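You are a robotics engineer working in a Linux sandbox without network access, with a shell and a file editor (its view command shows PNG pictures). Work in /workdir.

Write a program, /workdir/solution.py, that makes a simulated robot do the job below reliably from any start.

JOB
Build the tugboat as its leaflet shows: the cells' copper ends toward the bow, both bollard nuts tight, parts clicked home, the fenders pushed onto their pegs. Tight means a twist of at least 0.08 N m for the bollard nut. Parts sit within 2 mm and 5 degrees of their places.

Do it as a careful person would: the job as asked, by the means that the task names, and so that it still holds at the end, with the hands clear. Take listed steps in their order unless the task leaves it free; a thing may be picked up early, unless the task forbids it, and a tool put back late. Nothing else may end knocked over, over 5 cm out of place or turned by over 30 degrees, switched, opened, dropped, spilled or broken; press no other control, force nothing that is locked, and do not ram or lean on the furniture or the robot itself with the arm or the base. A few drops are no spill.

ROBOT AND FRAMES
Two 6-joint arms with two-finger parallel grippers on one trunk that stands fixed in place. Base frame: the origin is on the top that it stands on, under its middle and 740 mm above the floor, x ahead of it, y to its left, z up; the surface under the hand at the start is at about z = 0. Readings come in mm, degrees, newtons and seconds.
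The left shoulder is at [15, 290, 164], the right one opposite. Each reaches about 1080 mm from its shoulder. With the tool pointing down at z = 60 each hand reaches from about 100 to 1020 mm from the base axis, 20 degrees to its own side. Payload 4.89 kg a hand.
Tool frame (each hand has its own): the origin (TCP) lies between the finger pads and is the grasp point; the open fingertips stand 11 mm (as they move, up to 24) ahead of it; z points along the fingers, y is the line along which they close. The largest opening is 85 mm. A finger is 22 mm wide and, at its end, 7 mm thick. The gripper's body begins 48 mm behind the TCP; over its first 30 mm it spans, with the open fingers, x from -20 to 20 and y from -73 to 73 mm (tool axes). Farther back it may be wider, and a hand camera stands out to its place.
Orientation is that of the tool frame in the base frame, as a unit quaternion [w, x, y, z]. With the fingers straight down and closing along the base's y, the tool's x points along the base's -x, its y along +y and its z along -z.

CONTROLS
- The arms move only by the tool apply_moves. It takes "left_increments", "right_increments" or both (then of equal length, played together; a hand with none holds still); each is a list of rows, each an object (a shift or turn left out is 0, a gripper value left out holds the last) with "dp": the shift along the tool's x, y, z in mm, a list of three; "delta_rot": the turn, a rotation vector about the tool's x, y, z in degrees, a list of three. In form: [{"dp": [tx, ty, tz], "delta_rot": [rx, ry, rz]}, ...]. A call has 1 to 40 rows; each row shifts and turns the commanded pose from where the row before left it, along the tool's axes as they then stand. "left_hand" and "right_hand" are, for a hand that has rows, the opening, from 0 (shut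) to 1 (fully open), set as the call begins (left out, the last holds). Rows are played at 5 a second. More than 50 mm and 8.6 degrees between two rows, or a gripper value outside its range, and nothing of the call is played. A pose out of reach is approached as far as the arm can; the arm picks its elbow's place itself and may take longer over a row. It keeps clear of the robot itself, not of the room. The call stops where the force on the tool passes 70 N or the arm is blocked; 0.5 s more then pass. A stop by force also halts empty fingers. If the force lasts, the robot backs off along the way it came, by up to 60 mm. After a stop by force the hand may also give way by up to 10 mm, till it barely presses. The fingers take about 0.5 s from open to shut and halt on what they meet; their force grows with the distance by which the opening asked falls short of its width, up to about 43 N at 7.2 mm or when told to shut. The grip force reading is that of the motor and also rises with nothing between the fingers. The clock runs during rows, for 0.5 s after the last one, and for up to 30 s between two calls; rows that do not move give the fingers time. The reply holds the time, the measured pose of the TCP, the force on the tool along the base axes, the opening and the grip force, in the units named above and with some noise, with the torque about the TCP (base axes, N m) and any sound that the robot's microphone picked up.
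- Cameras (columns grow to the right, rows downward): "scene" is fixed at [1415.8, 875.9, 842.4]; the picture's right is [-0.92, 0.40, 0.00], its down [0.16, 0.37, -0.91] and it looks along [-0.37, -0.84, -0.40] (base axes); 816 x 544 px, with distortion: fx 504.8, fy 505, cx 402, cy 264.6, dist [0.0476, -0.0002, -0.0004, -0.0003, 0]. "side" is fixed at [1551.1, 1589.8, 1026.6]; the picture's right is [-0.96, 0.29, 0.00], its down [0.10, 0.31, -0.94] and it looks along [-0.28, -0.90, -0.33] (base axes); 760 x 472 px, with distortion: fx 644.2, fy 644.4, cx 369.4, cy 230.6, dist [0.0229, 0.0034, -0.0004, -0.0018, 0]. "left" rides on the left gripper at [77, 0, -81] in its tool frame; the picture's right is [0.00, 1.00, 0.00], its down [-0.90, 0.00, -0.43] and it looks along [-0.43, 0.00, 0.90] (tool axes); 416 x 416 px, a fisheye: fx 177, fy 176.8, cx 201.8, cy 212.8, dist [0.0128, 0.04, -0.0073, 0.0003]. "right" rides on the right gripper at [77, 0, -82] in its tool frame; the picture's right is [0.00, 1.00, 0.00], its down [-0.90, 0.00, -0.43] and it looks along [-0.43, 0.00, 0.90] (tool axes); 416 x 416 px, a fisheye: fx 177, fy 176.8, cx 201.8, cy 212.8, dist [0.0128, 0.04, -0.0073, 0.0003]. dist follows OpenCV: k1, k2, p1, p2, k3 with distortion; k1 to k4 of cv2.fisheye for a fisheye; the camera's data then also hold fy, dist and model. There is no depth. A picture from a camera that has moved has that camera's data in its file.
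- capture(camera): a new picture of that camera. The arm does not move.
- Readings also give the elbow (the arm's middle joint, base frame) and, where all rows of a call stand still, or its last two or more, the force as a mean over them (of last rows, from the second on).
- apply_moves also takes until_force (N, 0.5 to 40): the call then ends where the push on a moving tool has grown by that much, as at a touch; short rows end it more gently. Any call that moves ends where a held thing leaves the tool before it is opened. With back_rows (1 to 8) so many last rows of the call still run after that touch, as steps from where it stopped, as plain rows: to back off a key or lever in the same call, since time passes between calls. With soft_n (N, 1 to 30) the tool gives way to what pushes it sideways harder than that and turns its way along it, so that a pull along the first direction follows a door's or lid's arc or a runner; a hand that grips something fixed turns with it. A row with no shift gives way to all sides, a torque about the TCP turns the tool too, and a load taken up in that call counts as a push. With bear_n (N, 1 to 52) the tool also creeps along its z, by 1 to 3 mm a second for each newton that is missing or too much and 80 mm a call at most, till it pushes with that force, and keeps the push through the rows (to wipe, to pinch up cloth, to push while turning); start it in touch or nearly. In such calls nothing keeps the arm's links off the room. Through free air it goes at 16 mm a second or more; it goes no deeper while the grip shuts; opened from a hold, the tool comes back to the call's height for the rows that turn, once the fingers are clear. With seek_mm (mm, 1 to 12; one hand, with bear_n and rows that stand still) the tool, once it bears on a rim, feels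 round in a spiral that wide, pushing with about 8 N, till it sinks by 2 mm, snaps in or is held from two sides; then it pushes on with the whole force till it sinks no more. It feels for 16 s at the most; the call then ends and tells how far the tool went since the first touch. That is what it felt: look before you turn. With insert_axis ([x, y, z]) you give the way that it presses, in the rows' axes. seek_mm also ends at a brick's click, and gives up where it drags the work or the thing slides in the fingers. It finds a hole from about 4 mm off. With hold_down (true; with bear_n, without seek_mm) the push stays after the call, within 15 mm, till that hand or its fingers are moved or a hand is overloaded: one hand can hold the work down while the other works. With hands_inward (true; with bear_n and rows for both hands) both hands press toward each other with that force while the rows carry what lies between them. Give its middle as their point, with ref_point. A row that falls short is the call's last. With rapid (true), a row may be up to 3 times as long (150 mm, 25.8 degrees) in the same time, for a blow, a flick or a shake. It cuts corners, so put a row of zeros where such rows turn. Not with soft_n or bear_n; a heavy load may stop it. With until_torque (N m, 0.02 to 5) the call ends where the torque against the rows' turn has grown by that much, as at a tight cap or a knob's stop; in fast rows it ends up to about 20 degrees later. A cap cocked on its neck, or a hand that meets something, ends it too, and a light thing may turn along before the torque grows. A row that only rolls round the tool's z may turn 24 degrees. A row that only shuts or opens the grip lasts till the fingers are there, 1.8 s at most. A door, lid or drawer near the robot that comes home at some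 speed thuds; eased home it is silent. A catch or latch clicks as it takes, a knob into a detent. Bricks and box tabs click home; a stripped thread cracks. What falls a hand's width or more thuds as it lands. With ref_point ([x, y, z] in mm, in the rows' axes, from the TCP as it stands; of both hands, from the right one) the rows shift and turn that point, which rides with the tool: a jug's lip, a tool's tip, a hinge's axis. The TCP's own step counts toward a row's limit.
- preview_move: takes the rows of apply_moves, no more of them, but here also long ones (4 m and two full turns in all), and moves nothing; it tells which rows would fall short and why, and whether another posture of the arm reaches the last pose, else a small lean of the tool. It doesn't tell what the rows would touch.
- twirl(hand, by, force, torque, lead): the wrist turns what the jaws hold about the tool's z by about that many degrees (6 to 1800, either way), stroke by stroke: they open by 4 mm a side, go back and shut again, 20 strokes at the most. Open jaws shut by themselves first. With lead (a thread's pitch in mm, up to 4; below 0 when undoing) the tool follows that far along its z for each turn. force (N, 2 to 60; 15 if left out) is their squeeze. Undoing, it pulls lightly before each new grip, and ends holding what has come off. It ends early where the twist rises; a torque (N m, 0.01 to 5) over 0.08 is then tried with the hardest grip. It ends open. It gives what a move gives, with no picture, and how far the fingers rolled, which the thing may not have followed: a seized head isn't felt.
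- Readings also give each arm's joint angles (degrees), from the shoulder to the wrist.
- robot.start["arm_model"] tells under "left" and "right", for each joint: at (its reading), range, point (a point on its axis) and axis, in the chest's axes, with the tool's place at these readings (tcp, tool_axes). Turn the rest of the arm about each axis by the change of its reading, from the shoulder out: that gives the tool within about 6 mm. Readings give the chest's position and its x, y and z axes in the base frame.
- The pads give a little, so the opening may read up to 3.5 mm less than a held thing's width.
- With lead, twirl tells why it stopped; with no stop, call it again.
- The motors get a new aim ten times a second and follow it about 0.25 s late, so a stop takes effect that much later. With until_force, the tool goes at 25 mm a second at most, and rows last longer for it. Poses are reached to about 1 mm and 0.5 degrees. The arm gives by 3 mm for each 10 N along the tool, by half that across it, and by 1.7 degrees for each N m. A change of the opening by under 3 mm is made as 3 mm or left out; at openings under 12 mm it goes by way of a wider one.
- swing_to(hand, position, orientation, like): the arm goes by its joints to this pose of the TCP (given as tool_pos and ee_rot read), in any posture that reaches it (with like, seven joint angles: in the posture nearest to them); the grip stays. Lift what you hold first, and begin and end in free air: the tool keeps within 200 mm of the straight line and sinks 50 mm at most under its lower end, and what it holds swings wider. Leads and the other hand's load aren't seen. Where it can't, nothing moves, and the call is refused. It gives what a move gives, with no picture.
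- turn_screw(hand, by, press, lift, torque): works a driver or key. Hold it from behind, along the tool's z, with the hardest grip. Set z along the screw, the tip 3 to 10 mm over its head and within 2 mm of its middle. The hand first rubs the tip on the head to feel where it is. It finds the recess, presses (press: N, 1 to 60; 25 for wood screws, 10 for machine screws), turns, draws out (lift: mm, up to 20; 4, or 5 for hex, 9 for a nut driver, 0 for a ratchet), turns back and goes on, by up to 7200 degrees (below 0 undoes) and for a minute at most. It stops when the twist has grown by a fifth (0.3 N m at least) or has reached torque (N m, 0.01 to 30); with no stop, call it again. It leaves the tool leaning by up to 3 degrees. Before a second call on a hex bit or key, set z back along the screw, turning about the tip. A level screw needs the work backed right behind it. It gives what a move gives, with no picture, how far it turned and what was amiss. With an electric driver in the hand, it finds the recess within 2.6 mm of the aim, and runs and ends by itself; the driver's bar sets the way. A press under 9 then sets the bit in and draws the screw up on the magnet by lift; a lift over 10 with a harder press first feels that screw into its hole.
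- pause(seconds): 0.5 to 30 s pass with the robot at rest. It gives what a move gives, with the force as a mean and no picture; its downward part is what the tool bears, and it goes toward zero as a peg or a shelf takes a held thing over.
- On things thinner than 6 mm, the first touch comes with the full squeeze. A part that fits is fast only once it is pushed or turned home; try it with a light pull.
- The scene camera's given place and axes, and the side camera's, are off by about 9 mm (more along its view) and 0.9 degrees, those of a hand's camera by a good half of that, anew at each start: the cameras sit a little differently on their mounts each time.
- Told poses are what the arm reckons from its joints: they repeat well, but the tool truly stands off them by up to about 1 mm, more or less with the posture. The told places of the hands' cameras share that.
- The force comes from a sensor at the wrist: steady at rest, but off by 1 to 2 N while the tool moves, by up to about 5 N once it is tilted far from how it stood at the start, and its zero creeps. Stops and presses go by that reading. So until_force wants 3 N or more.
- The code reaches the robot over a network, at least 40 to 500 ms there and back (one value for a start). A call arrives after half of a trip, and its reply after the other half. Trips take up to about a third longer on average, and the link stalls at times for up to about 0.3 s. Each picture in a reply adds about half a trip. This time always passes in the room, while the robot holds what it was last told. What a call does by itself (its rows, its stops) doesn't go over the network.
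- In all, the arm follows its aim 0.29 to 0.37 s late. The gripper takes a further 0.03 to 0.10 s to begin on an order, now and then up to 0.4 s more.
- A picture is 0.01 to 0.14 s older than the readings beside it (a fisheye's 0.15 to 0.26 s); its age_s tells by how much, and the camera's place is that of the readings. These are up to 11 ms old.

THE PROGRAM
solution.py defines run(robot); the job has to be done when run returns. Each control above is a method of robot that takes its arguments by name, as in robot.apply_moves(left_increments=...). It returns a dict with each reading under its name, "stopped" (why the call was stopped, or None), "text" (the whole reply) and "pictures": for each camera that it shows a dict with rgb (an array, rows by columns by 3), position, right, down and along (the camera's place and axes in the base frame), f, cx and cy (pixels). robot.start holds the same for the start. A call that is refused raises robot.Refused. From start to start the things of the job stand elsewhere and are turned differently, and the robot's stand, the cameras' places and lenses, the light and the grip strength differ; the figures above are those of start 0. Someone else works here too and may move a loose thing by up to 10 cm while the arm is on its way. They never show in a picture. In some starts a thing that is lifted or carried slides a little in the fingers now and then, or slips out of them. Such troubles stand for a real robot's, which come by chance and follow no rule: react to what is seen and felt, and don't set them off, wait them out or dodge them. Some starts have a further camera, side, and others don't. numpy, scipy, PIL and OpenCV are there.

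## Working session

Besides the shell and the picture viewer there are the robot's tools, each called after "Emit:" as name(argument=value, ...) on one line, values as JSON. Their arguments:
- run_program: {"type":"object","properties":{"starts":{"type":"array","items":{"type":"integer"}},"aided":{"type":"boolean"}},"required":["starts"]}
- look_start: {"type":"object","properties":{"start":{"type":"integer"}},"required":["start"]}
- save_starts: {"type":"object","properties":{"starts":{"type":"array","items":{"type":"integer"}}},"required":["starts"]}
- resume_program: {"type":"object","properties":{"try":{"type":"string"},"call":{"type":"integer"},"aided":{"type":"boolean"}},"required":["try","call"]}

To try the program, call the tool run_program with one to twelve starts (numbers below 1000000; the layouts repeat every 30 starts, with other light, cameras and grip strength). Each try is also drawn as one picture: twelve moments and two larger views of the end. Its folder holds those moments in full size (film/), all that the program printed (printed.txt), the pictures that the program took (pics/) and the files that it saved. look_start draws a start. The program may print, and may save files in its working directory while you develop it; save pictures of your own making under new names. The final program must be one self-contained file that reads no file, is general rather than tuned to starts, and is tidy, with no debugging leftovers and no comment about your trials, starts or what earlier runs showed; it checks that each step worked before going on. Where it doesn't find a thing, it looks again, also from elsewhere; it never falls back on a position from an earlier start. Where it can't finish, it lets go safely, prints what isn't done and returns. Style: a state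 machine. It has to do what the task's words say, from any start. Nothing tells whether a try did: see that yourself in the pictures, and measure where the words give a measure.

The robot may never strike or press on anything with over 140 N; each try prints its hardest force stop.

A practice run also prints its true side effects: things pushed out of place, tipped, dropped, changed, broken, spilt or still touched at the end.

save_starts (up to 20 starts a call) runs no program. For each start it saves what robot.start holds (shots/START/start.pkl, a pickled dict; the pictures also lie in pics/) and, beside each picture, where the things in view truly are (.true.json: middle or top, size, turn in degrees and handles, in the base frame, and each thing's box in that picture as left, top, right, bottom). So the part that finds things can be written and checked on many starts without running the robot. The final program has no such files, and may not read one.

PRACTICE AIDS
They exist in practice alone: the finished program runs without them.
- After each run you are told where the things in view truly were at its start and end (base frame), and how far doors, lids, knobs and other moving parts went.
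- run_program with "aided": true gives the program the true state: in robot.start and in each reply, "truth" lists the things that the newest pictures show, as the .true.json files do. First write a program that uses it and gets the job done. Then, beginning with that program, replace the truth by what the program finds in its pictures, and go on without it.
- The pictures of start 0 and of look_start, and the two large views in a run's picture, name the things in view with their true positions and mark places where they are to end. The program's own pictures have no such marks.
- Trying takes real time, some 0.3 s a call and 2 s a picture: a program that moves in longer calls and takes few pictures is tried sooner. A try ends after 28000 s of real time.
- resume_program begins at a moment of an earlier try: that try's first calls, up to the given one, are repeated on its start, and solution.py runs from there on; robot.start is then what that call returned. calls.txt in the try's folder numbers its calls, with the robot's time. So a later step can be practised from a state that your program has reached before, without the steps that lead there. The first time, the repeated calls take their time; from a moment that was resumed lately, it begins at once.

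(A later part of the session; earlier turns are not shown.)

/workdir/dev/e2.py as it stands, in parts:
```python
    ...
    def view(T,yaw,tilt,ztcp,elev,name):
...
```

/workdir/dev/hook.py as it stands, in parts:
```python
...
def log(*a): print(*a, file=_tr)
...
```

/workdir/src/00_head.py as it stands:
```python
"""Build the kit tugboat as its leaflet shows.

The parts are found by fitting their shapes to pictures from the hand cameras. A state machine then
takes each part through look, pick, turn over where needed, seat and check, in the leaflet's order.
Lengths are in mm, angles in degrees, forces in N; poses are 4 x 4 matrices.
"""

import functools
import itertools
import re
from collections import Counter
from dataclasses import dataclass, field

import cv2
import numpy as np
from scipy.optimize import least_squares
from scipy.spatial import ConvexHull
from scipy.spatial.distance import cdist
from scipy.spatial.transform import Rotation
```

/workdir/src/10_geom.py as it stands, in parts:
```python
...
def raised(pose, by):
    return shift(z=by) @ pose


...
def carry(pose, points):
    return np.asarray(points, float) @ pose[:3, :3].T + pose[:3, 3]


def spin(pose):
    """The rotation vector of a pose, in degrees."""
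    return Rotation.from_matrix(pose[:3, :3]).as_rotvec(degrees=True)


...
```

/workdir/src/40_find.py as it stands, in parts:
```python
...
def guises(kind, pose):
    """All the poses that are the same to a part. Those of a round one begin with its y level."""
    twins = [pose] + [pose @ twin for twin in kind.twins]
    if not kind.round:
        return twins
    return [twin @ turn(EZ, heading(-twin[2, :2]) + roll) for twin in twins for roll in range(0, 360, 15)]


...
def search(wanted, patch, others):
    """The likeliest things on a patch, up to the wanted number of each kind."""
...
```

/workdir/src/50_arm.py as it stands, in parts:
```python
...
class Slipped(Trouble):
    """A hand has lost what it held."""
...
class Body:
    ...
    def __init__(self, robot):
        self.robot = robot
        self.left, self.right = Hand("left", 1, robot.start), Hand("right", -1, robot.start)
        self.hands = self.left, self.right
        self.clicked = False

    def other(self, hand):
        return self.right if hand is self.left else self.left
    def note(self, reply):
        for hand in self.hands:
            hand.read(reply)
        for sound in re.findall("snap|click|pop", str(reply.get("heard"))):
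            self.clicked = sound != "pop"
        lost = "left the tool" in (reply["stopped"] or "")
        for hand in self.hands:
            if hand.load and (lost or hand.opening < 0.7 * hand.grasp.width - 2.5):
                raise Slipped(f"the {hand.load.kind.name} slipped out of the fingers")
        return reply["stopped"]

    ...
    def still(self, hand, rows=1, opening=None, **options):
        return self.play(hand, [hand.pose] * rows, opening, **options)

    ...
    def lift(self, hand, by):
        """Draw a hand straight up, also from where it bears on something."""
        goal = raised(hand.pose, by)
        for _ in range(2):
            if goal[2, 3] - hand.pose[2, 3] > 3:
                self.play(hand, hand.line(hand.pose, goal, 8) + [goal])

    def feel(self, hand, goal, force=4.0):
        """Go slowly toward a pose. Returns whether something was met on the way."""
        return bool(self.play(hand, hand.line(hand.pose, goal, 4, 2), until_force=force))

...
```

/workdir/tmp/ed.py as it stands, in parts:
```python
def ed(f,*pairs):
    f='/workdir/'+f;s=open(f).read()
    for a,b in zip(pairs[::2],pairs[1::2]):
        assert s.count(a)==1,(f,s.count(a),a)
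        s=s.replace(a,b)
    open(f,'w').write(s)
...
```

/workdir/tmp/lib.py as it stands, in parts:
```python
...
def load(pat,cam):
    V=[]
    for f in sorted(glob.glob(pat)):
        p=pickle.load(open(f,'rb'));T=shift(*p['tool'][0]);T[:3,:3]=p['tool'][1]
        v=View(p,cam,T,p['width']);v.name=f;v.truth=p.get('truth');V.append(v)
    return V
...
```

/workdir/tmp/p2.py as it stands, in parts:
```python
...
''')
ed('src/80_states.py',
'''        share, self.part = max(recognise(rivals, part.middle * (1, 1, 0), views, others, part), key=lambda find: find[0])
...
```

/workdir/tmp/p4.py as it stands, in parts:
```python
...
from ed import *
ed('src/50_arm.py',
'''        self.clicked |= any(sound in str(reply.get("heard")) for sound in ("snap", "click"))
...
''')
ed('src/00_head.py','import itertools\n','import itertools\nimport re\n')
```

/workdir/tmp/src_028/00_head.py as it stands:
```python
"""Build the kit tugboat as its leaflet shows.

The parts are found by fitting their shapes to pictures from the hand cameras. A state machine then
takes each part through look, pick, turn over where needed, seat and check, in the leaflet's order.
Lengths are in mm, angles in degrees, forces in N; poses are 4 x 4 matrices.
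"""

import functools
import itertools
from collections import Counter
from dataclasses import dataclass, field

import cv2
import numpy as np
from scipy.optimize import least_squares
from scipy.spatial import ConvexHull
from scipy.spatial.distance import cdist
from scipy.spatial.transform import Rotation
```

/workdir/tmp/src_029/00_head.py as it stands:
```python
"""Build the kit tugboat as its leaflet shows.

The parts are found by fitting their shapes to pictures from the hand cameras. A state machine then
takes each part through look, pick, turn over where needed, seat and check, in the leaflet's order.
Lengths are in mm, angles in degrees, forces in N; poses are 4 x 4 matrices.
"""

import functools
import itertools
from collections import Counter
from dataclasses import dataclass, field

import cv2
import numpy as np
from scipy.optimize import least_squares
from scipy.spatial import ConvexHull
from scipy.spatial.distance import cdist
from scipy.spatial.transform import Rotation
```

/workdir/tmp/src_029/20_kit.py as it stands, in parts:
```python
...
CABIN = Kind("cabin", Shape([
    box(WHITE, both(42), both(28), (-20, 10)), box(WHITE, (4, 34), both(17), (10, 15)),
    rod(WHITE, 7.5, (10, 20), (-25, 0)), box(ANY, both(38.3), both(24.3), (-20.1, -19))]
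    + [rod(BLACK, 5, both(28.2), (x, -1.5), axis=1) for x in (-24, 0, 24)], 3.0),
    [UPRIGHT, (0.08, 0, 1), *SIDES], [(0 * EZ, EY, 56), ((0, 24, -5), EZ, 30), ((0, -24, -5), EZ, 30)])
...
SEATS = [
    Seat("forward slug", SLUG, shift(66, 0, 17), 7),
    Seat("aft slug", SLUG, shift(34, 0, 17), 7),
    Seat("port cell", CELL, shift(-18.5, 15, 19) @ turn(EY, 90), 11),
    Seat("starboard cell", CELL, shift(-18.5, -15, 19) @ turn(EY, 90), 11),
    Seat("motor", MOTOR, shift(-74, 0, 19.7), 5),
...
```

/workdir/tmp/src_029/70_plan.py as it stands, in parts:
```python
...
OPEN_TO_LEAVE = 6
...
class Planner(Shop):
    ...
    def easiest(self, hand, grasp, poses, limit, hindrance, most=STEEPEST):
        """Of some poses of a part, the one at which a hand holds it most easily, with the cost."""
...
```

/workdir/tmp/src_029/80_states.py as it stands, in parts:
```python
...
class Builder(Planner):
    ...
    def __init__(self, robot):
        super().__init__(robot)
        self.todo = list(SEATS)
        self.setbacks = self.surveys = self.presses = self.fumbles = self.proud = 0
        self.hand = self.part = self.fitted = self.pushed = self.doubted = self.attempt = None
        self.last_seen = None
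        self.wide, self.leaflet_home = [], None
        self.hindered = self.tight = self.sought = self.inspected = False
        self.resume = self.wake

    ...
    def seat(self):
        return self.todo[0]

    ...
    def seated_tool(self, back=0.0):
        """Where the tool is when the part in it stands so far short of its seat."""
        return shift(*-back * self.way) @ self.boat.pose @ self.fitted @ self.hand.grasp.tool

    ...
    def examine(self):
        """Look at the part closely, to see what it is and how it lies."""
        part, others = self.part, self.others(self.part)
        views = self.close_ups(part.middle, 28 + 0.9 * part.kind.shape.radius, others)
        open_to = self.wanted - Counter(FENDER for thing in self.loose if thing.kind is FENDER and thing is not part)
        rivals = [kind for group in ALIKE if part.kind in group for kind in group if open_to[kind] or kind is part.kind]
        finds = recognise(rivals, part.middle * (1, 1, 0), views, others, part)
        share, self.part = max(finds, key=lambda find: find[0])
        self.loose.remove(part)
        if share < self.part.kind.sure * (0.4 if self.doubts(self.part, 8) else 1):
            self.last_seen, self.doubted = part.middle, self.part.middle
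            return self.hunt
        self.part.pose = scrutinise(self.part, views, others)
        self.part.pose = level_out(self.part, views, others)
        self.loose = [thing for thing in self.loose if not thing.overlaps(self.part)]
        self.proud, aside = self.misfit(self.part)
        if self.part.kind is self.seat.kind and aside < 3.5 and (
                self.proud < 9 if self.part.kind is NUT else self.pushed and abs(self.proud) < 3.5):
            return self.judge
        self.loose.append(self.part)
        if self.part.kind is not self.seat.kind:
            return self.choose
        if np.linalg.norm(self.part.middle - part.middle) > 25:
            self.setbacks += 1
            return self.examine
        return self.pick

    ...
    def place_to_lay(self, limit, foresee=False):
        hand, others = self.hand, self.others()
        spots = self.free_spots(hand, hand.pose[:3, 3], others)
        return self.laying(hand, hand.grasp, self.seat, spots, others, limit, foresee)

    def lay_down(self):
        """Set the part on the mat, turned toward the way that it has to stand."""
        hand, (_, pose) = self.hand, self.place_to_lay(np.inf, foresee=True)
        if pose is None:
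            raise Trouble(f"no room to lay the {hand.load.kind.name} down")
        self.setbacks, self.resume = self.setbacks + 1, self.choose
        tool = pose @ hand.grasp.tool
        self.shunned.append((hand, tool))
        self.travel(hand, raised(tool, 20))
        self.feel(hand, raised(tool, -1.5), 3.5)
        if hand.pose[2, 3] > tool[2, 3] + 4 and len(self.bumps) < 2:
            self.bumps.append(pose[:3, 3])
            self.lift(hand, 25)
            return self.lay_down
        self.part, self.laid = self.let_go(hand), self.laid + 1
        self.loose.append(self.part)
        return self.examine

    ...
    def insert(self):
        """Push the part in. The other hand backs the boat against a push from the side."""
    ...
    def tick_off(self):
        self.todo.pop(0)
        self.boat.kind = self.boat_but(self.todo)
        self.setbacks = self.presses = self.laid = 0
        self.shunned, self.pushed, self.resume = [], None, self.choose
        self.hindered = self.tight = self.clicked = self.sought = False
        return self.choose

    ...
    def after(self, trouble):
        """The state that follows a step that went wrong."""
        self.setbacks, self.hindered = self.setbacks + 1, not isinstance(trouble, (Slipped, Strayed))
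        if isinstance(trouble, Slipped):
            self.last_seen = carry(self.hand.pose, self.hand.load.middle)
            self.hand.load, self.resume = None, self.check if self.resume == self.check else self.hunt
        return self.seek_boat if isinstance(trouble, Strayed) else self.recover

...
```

View /workdir/tmp/a.png

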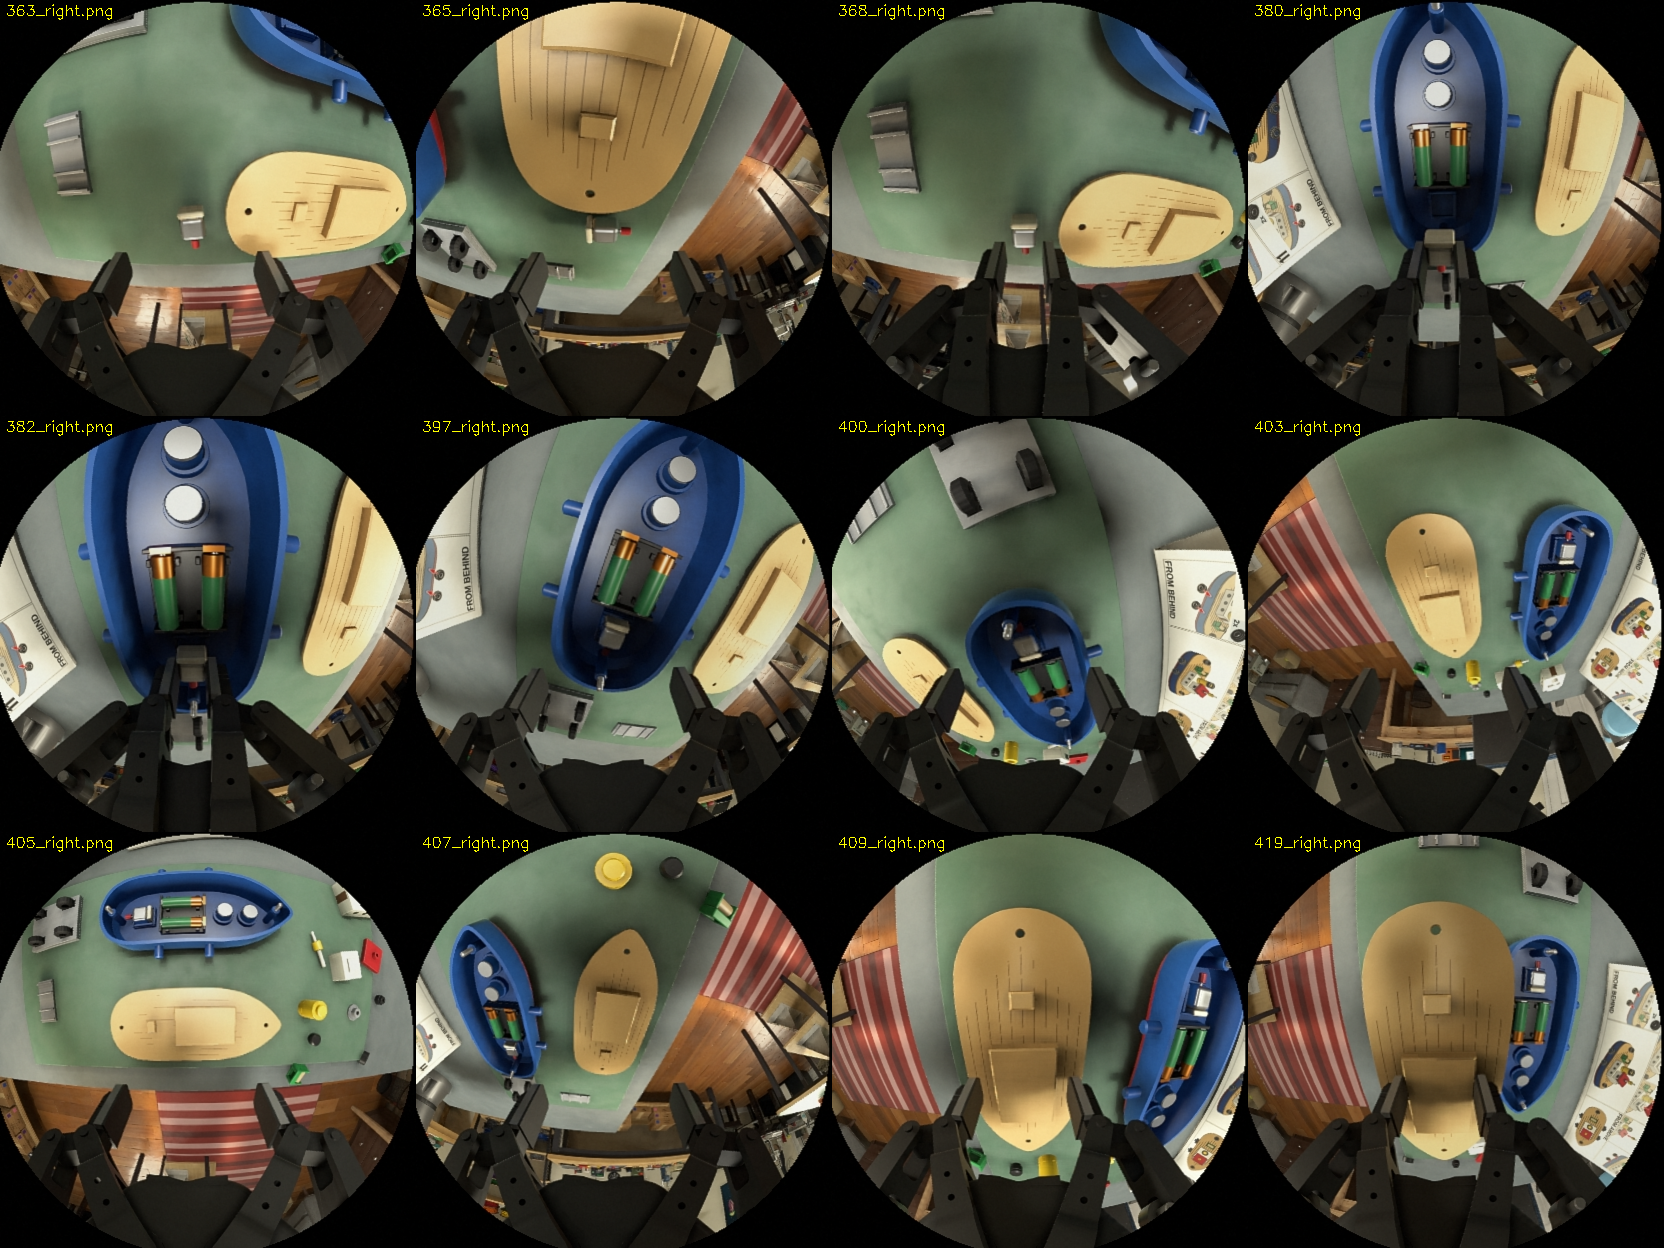

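```bash
cd /workdir && cat > tmp/last.py <<'E'
import glob, sys, cv2, numpy as np, json, re
rows=[]
for d in sorted(glob.glob(f'runs/{sys.argv[1]}_start*')):
    if len(sys.argv)>2 and d.split('start')[1] not in sys.argv[2:]: continue
    fs=sorted(glob.glob(d+'/pics/*.png'),key=lambda f:int(re.search(r'(\d+)_\w+\.png',f).group(1)))
    # inspect views: last four with the camera low enough
    fs=[f for f in fs if json.load(open(f[:-4]+'.json'))['position'][2]<340][-4:]
    ims=[]
    for f in fs:
        im=cv2.imread(f)[110:300,108:298]; im=cv2.resize(im,(330,330),interpolation=cv2.INTER_CUBIC)
        cv2.putText(im,d.split('start')[1]+' '+f.split('/')[-1][:-4],(5,15),0,0.5,(0,255,255),1); ims.append(im)
    rows.append(np.hstack(ims))
cv2.imwrite('tmp/a.png',np.vstack(rows))
E
python tmp/last.py 033 180 183 187 191 195; cat dev/e7.py; cat dev/e10.py | head -40; cat tmp/ed.py
```

```text
_S = int(os.getcwd().split('start')[-1])
_PLAN = eval(open('/workdir/dev/plan.txt').read())
_order = _PLAN.get(_S, _PLAN.get('*'))
if _order:
    _all = list(SEATS); SEATS[:] = [_all[i] for i in _order] + [s for i, s in enumerate(_all) if i not in _order]
    _ch = Builder.choose
    def choose(self): return None if self.done == len(_order) else _ch(self)
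    Builder.choose = choose
MOST_SETBACKS = _PLAN.get('most', MOST_SETBACKS)

_S = int(os.getcwd().split('start')[-1])
if _S in (143, 144, 147, 149):
    _all = list(SEATS); _order = [5, 6, 8, 9, 11, 13, 15]
    SEATS[:] = [_all[i] for i in _order] + [s for i, s in enumerate(_all) if i not in _order]
    _flip = {_all[i]: _all[i].pose for i in (9, 11, 13)}
    _alarm = {_all[i]: 1 for i in (8, 11, 15)}
    _drop = {_all[6]: 1}
    _B0 = {k: getattr(Builder, k) for k in ('choose', 'examine', 'insert', 'sitting', 'misfit', 'tick_off')}
    def choose(self):
        if self.seat not in [_all[i] for i in _order]: return None
        if self.seat in _flip:
            m = self.seat.kind.shape.middle; self.seat.pose = _flip[self.seat] @ shift(*m) @ OVER @ shift(*-m)
        return _B0['choose'](self)
    def examine(self):
        r = _B0['examine'](self)
        if self.seat in _flip and self.part.kind is self.seat.kind and self.part.pose[2, 2] < -0.85:
            self.seat.pose = _flip.pop(self.seat); self.setbacks = 0; self.shunned = []; log('  FLIPPED')
        return r
    def insert(self):
        if _drop.pop(self.seat, 0):
            hand = self.hand; self.settle(hand, self.seated_tool(self.seat.entry + 2))
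            load, hand.load = hand.load, None
            self.still(hand, 3, hand.opening + 9); self.lift(hand, 30); hand.load = load; log('  DROP on stud')
            raise Slipped('let go for a test')
        return _B0['insert'](self)
    def sitting(self, *a):
        r = _B0['sitting'](self, *a)
        if _alarm.get(self.seat) == 1 and r[0] is not None and r[0] < 1.6: _alarm[self.seat] = 2; log('  FALSE ALARM'); return None, r[1]
        return r
    def misfit(self, part):
        r = _B0['misfit'](self, part); log('    misfit', np.round(r, 1))
        if _alarm.get(self.seat) == 2: _alarm[self.seat] = 0; return r[0], 5
        return r
    for _f in (choose, examine, insert, sitting, misfit): setattr(Builder, _f.__name__, _f)
def ed(f,*pairs):
    f='/workdir/'+f;s=open(f).read()
    for a,b in zip(pairs[::2],pairs[1::2]):
        assert s.count(a)==1,(f,s.count(a),a)
        s=s.replace(a,b)
    open(f,'w').write(s)
def between(f,a,b,new):
    f='/workdir/'+f;s=open(f).read();assert s.count(a)==1,(a,s.count(a));i=s.index(a);j=s.index(b,i+1) if b else len(s)
    open(f,'w').write(s[:i]+new+s[j:])
```

View /workdir/tmp/a.png

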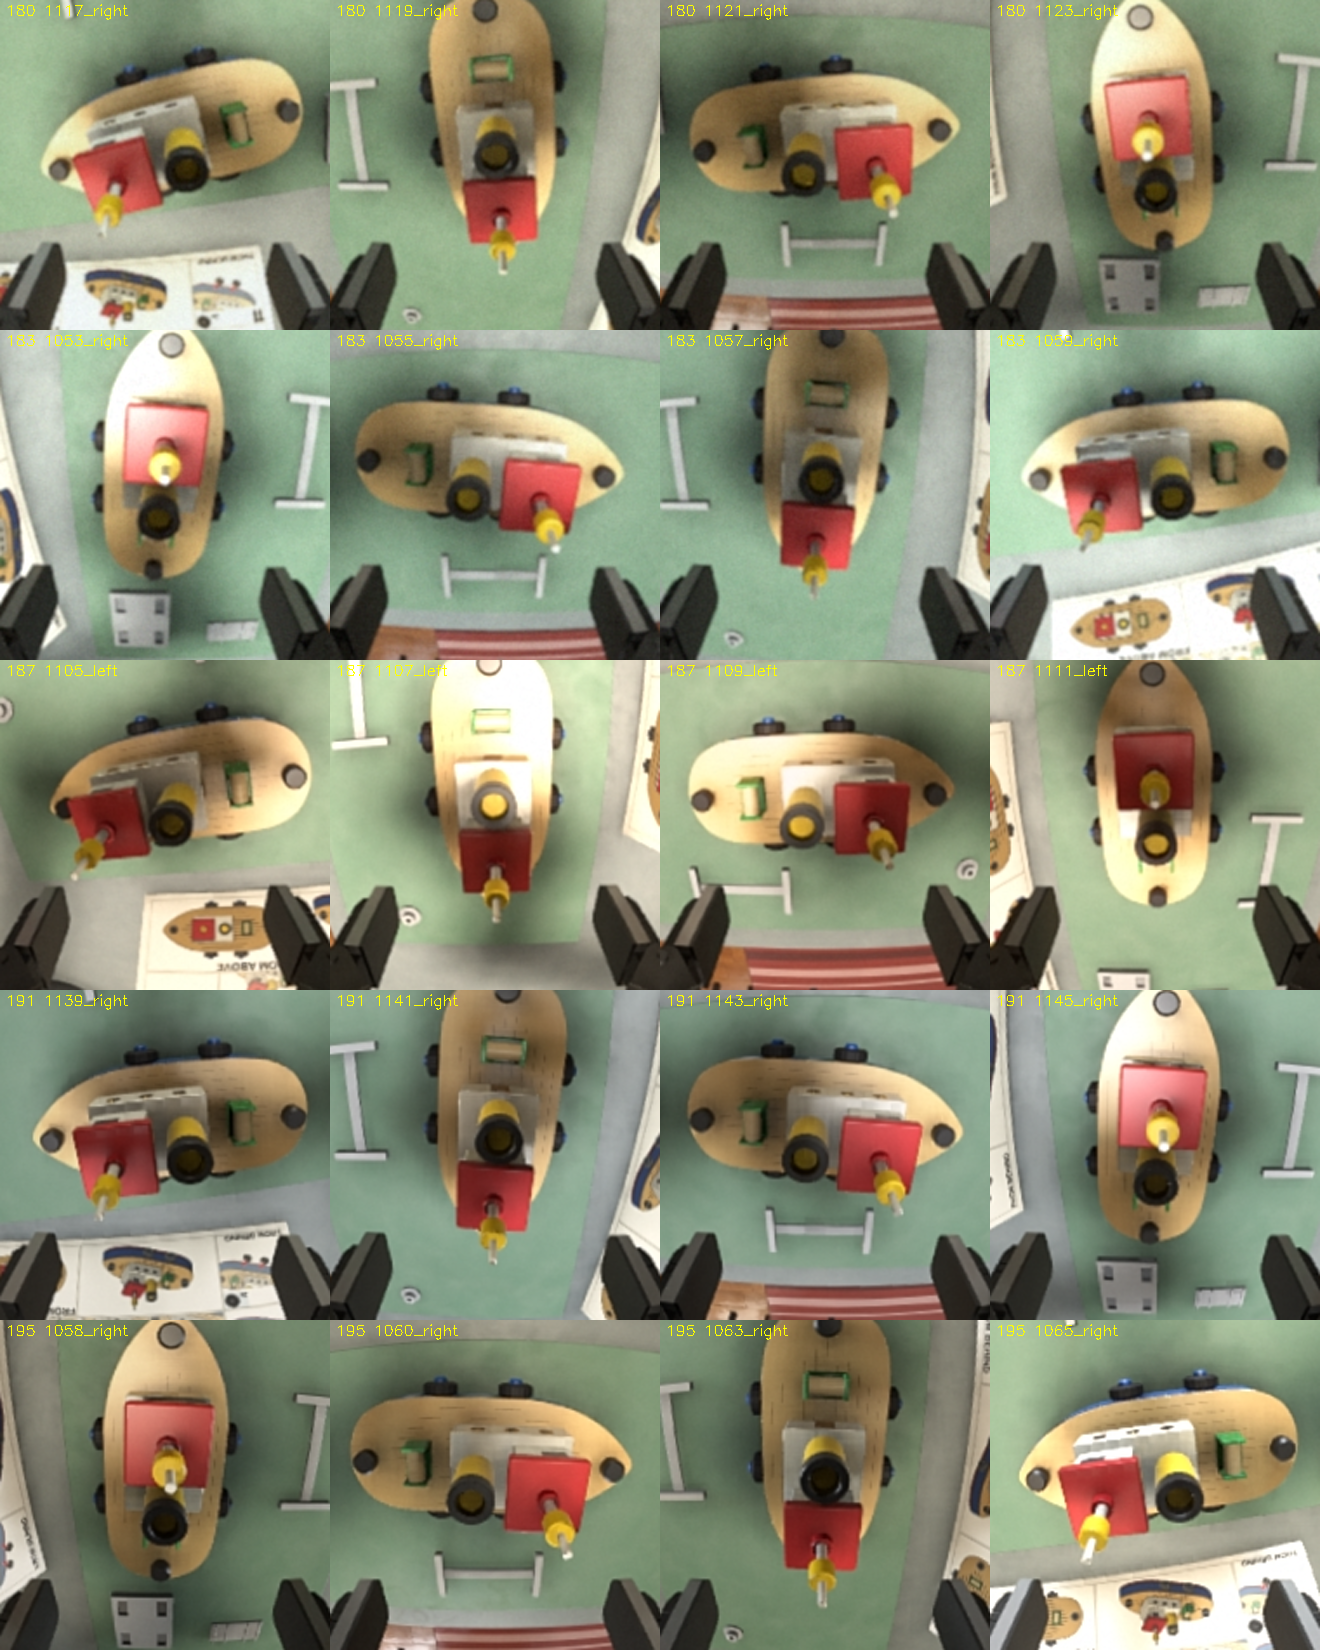

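```bash
cd /workdir && cp -r src tmp/src_033 && python - <<'E'
import sys; sys.path.insert(0,'tmp')
from ed import ed
ed('src/50_arm.py',
'''        self.clicked = False

    def other''','''        self.clicked, self.last_seen = False, None

    def other''',
'''                raise Slipped(f"the {hand.load.kind.name} slipped out of the fingers")''',
'''                load, hand.load = hand.load, None
                self.last_seen = carry(hand.pose, load.middle)
                raise Slipped(f"the {load.kind.name} slipped out of the fingers")''')
ed('src/80_states.py',
'''        self.hand = self.part = self.fitted = self.pushed = self.doubted = self.attempt = None
        self.last_seen = None
''','''        self.hand = self.part = self.origin = self.fitted = self.pushed = self.doubted = self.attempt = None
''',
'''        self.loose.remove(part)
        self.fumbles = 0
''','''        self.loose.remove(part)
        self.fumbles = 0
        if not (aboard or self.origin):
            self.origin = part
''',
'''        """Set the part on the mat, turned toward the way that it has to stand."""
        hand, (_, pose) = self.hand, self.place_to_lay(np.inf, foresee=True)
        if pose is None:
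''','''        """Set the part on the mat, turned toward the way that it has to stand, or else back where it first lay."""
        hand, (_, pose) = self.hand, self.place_to_lay(np.inf, foresee=True)
        if pose is None and self.origin:
            _, pose = self.easiest(hand, hand.grasp, guises(self.origin.kind, self.origin.pose), np.inf, lambda *_: 0)
        if pose is None:
''',
'''        self.shunned, self.pushed, self.resume = [], None, self.choose
''','''        self.shunned, self.origin, self.pushed, self.resume = [], None, None, self.choose
''',
'''            self.last_seen = carry(self.hand.pose, self.hand.load.middle)
            self.hand.load, self.resume = None, self.check if self.resume == self.check else self.hunt
''','''            self.resume = self.check if self.resume == self.check else self.hunt
''')
E
grep -n "def set_down" -A14 src/80_states.py; cat dev/hook.py | sed -n 1,110p; cat dev/e9.py
```

```text
602:    def set_down(self):
603-        """Lower what is still held onto a free place of the mat, or else where the hand is."""
604-        hand = self.hand
605-        while hand and hand.load:
606-            try:
607-                self.lay_down()
608-            except Trouble:
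609-                self.feel(hand, raised(hand.pose, -hand.pose[2, 3]))
610-                hand.load = None
611-                self.still(hand, 2, hand.opening + OPEN_TO_LEAVE)
612-                self.lift(hand, 60)
613-
614-    def put_leaflet_back(self):
615-        if self.leaflet_home is not None:
616-            self.slide_leaflet(self.leaflet_home)

import pickle, time, inspect, os, sys
np.set_printoptions(suppress=True, precision=1, linewidth=200)
_n = [0]; _calls = [0]; _B = [None]; _state = ['']; _truth = {}
KN = {k.name: k for k in [k for g in ALIKE for k in g] + [WORKMAT, BENCHTOP, LEAFLET]}
_tr = open('trace.txt', 'w', buffering=1)
_tally = Counter()
def log(*a): print(*a, file=_tr)
Builder.done = property(lambda self: SEATS.index(self.todo[0]) if self.todo else len(SEATS))
def _dump(self):
    return dict(boat=self.boat and self.boat.pose, fix={k.name: t.pose for k, t in self.fixtures.items()}, loose=[(t.kind.name, t.pose) for t in self.loose], done=self.done, order=[s.name for s in SEATS], fitted=self.fitted,
                cams={h.name: (h.camera.mount, h.camera.cast) for h in self.hands}, surveys=self.surveys, home=self.leaflet_home)
def _s(self, hand):
    r = self.robot.capture(camera=hand.name); p = r["pictures"][hand.name]; _calls[0] += 1
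    q = dict(p); q['tool'] = (hand.pose[:3, 3], hand.pose[:3, :3]); q['width'] = hand.opening; q['truth'] = r.get('truth')
    if q['truth']: _truth['now'] = q['truth']
    q['state'] = dict(_dump(self), mount=hand.camera.mount, cast=hand.camera.cast, load=hand.load and (hand.load.kind.name, hand.load.pose))
    pickle.dump(q, open(f'v{_n[0]:03d}_{hand.name[0]}_{_state[0]}.pkl', 'wb')); _n[0] += 1
    v = View(p, hand.camera, hand.pose, hand.opening); v.truth = q['truth']; return v
Body.snap = _s
_note = Body.note
def _nt(self, r):
    _calls[0] += 1
    x = [k + ' ' + str(v) for k, v in r.items() if 'leant' in k]
    if x: log('   LEANT', x, r['clock'], r['left_tool_pos'], r['right_tool_pos']); _tally['LEANT'] += 1
    self.clock = r['clock']
    try: return _note(self, r)
    finally:
        fs = [f for f in inspect.stack(0)[1:5] if f.function in ('feel', 'bear', 'twirl', 'ease')]
        extra = {k: v for k, v in r.items() if not k.startswith(('left', 'right', 'chest', 'text', 'clock', 'stopped', 'pictures', 'truth', 'hardest', 'stops so'))}
        if fs or r['stopped'] or extra:
            f = fs[-1] if fs else None; h = f.frame.f_locals['hand'] if f else self.hand or self.left
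            what = (f.function + str(f.frame.f_locals.get('force', '')) + ('seek' if 'seek_mm' in f.frame.f_locals.get('options', {}) else '')) if f else 'go'
            e = ''
            if _state[0] in ('insert', 'start_nut', 'tighten') and h is self.hand and h.grasp: e = f'err {(h.pose - self.seated_tool())[:3, 3] @ self.boat.pose[:3, :3]}'
            else: e = f'at {h.pose[:3, 3]}'
            log(f"    {what} {h.name[0]} {e} F{h.force} w{h.opening}", (r['stopped'] or '')[:150].replace('the force on the tool changed by as much as was asked; the commanded pose now lies on the row', 'TOUCH|').split('|')[0].replace('stopped in row', 'row'), extra or '')
Body.note = _nt
_still = Body.still
def _st(self, hand, rows=1, opening=None, **o):
    try: return _still(self, hand, rows, opening, **o)
    finally:
        if opening is not None and _state[0] == 'pick': log(f'    grip {opening} -> w{hand.opening} at {hand.pose[:3, 3]} F{hand.force}')
Body.still = _st
def _true(kind, at):
    c = [t for t in _truth.get('now', []) if t['name'].endswith(kind.name)]
    return min(c, key=lambda t: np.linalg.norm(t['centre'] - at)) if c else None
import fcntl, ctypes, gc
_libc = ctypes.CDLL(None)
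class _Slot:
    def __init__(self, name): self.name, self.f = name, None
    def __enter__(self): _held[:] = [self]
    def take(self):
        while self.f is None:
            for k in range(4):
                f = open(f'/workdir/dev/lock{k}', 'a')
                try: fcntl.flock(f, fcntl.LOCK_EX | fcntl.LOCK_NB); self.f = f; return
                except OSError: f.close()
            select.select([], [], [], 0.5)
    def __exit__(self, *a):
        gc.collect(); _libc.malloc_trim(0)
        if self.f: self.f.close()
import select
_held = []
_pi = Patch.__init__
def _p(self, *a, **k):
    if _held: _held[0].take()
    _pi(self, *a, **k)
Patch.__init__ = _p
def _wrap(name, f):
    def g(self):
        _state[0] = name; t0 = time.process_time(); v0 = _n[0]; done = self.done
        if name == 'choose': pickle.dump(dict(_dump(self), model=self.model), open(f'c{_calls[0]:04d}_{self.done}.st', 'wb'))
        try:
            with _Slot(name): nxt = f(self)
        except Exception as e:
            log(f'  {name} TROUBLE {e!r} t{getattr(self, "clock", 0):.0f} v{v0}'); _tally[f'{done}{name}'] += 1; raise
        info = ''
        if name == 'tick_off': return nxt
        if name == 'choose':
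            if self.done < len(SEATS): log(f'== {self.done} {self.seat.name} call {_calls[0]} t{getattr(self, "clock", 0):.0f}')
            return nxt
        if name in ('examine', 'hunt') and self.part:
            t = _true(self.part.kind, self.part.middle)
            info = f'{self.part.kind.name} {self.part.middle} up {self.part.pose[2, :3].round(2).tolist()}' + (f" dtrue {t['centre'] - self.part.middle} tilt {t['tilt']}" if t else '')
        if name in ('pick', 'align') and self.hand.load:
            h = self.hand; m = h.load.middle; t = _true(h.load.kind, carry(h.pose, m))
            info = f'{h.name[0]} tilt {angle(h.pose[:3, 2], -EZ):.0f} yaw {heading(-h.pose[:2, 0]):.0f} load {m} ry {spin(h.load.pose).round(0)}'
            if name == 'align': info = info.split(' ry')[0] + ' slip %.2f/%.2f %s %s' % self.report + f' boat {self.boat.pose[:2, 3]} {heading(self.boat.pose[:2, 0]):.1f}' + (f" dtrue {(t['centre'] - carry(h.pose, m)) @ h.pose[:3, :3]}" if t else '')
        if name in ('make_room', 'put_leaflet_back', 'calibrate'): L = self.fixtures[LEAFLET].pose; info = f'leaflet {L[:2, 3]} {spin(L)[2]:.1f}'
        if name == 'check':
            s = SEATS[done]; t = _true(s.kind, (self.boat.pose @ s.pose)[:3, 3]); o, a, r = self.report
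            info = f'off {o[0]} {r[0]:.2f} free {o[1]} ang {a:.0f} {r[1]:.2f} boat {self.boat.pose[:2, 3]} {heading(self.boat.pose[:2, 0]):.1f}' + (f" true {carry(inverse(self.boat.pose), t['centre']) - carry(s.pose, s.kind.shape.middle)}" if t else '')
        if name not in ('route', 'judge'): log(f'  {name}>{nxt and nxt.__name__} v{v0} cpu{time.process_time() - t0:.0f} {info}')
        return nxt
    g.__name__ = name
    return g
for _k, _f in list(vars(Builder).items()):
    if inspect.isfunction(_f) and list(inspect.signature(_f).parameters) == ['self'] and _k not in ('shortfall', 'note_fixtures', 'slide_needed'): setattr(Builder, _k, _wrap(_k, _f))
_fast = Builder.is_fast
def _if(self, hand):
    r = _fast(self, hand); log('    is_fast', r, 'stays %.2f comes %.2f' % self.report); return r
Builder.is_fast = _if
_init = Builder.__init__
def _i(self, robot):
    st = None
    if os.path.exists('/workdir/dev/resume.txt') and robot.start['clock'] > 5:
        f = open('/workdir/dev/resume.txt').read().strip(); st = pickle.load(open(f, 'rb')); robot.start['arm_model'] = st['model']
        _calls[0] = int(os.path.basename(f)[1:5])
    _init(self, robot); self.model = robot.start['arm_model']

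import random
_S = int(os.getcwd().split('start')[-1])
_PLAN = eval(open('/workdir/dev/plan.txt').read())
_want = _PLAN.get(_S, _PLAN.get('*'))
_all = list(SEATS); _order = [i for i in _want]
SEATS[:] = [_all[i] for i in _order] + [s for i, s in enumerate(_all) if i not in _order]
_left = {_all[i]: n for i, n in _want.items()}
_NEEDS = {5: range(6, 15), 9: range(10, 15), 10: [12], 11: [13, 14], 13: [14]}
_rng = random.Random(_S); _res = []
_go = Body.go
def _drop_go(self, hand, path, opening=None):
    if hand.load and _state[0] in ('align', 'lay_down') and _left.get(self.seat, 0) > 0:
        for i in range(len(path)):
            if _rng.random() < 0.085:
                _left[self.seat] -= 1
                if i: self.play(hand, path[:i])
                load, hand.load = hand.load, None
                self.play(hand, (path[i:] + path[-1:] * 2)[:3], hand.opening + 9)
                self.still(hand, 2, 0); hand.load = load; self.setbacks = 0
                log(f'  DROP {load.kind.name} at {carry(hand.pose, load.middle)} boat frame {carry(inverse(self.boat.pose) @ hand.pose, load.middle)}'); _res.append('d')
                raise Slipped('let go for a test')
    return _go(self, hand, path, opening)
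Body.go = _drop_go
def _tight(self):
    self.lift(self.hand, 30); return self.tick_off
_tight.__name__ = 'tighten'
Builder.tighten = _tight
def run(robot):
    b = Builder(robot); state = b.wake
    while state:
        if state.__name__ == 'choose' and (not b.todo or b.seat not in _left): break
        if b.setbacks > 13:
            log(f'  GAVEUP {b.seat.name}'); _res.append(f' GAVEUP:{b.seat.name} ')
            try: b.set_down()
            except (Trouble, robot.Refused): b.hand.load = None
            for s in [b.seat] + [_all[i] for i in _NEEDS.get(_all.index(b.seat), [])]:
                if s in b.todo: b.todo.remove(s); SEATS.remove(s); b.todo.append(s); SEATS.append(s); _left.pop(s, None)
            b.setbacks, b.shunned, b.pushed, b.hindered, b.resume, state = 0, [], None, False, b.choose, b.choose
            continue
        try: state = state()
        except (Trouble, robot.Refused) as t: state = b.after(t)
    for state in (b.set_down, b.put_leaflet_back, b.withdraw):
        try: state()
        except (Trouble, robot.Refused) as t: print('not done', state.__name__, t)
    print(''.join(_res))
```

```bash
cd /workdir && python - <<'E'
import sys; sys.path.insert(0,'tmp')
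from ed import ed
ed('src/80_states.py',
'''        while hand and hand.load:
            try:
                self.lay_down()
            except Trouble:
                self.feel(hand, raised(hand.pose, -hand.pose[2, 3]))
                hand.load = None
                self.still(hand, 2, hand.opening + OPEN_TO_LEAVE)
                self.lift(hand, 60)
''','''        with contextlib.suppress(Trouble):
            while hand and hand.load:
                self.lay_down()
        if hand and hand.load:
            self.feel(hand, raised(hand.pose, -hand.pose[2, 3]))
            hand.load = None
            self.still(hand, 2, hand.opening + OPEN_TO_LEAVE)
            self.lift(hand, 60)
''')
ed('src/00_head.py','import functools\n','import contextlib\nimport functools\n')
E
cat > dev/e11.py <<'E'

_S = int(os.getcwd().split('start')[-1])
_all = list(SEATS); _order = list(range(6)) if _S == 199 else [5, 9]
SEATS[:] = [_all[i] for i in _order] + [s for i, s in enumerate(_all) if i not in _order]
_force = {_all[5]: 2, _all[9]: 1}
_B0 = {k: getattr(Builder, k) for k in ('choose', 'slip', 'place_to_lay')}
def choose(self):
    return None if self.seat not in [_all[i] for i in _order] else _B0['choose'](self)
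def slip(self, view):
    r = _B0['slip'](self, view); log(f'    slip {r:.1f} ry {spin(self.hand.load.pose)}')
    if r > 4: _force[self.seat] = 0
    if _force.get(self.seat, 0) > 0 and (_force[self.seat] == 2 or view.tool[2, 3] < self.seated_tool(self.seat.entry + 20)[2, 3]):
        _force[self.seat] -= 1; log('  FORCED SLIDE'); return 5
    return r
def place_to_lay(self, limit, foresee=False):
    r = _B0['place_to_lay'](self, limit, foresee)
    if foresee:
        if self.seat.kind is CABIN: r = np.inf, None
        log('    place', r[1] is not None and r[1][:3, 3])
    return r
for _f in (choose, slip, place_to_lay): setattr(Builder, _f.__name__, _f)
E
./mk.sh dev/hook.py dev/e11.py; grep -n "def slip" -A14 src/80_states.py
```

```text
404:    def slip(self, view):
405-        """Bring the part's place in the fingers up to date. Returns how far it has slid."""
406-        hand, others = self.hand, self.others()
407-        shape, before, axes = hand.load.kind.shape, view.tool @ hand.load.pose, view.tool[:3, :3]
408-        pose = climb(shape, before, [view], (0.3, 0, 3, 0, 4, 0), others, axes=axes)
409-        (old, most), (new, _) = (scores(shape, place, [view], others=others) for place in (before, pose))
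410-        self.report = (new[0] - old[0]) / most, old[0] / most, (carry(pose, shape.middle) - carry(before, shape.middle)) @ axes, spin(inverse(before) @ pose)  # DEV
411-        if new[0] - old[0] < 0.33 * most:
412-            pose = before
413-        view.carried.append((shape, pose))
414-        self.hold(hand, Thing(hand.load.kind, inverse(view.tool) @ pose), hand.grasp)
415-        return np.linalg.norm(carry(pose, shape.corners) - carry(before, shape.corners), axis=1).max()
416-
417-    def align(self):
418-        """Bring the part over its seat, and see how it lies in the fingers and how the boat stands."""
```

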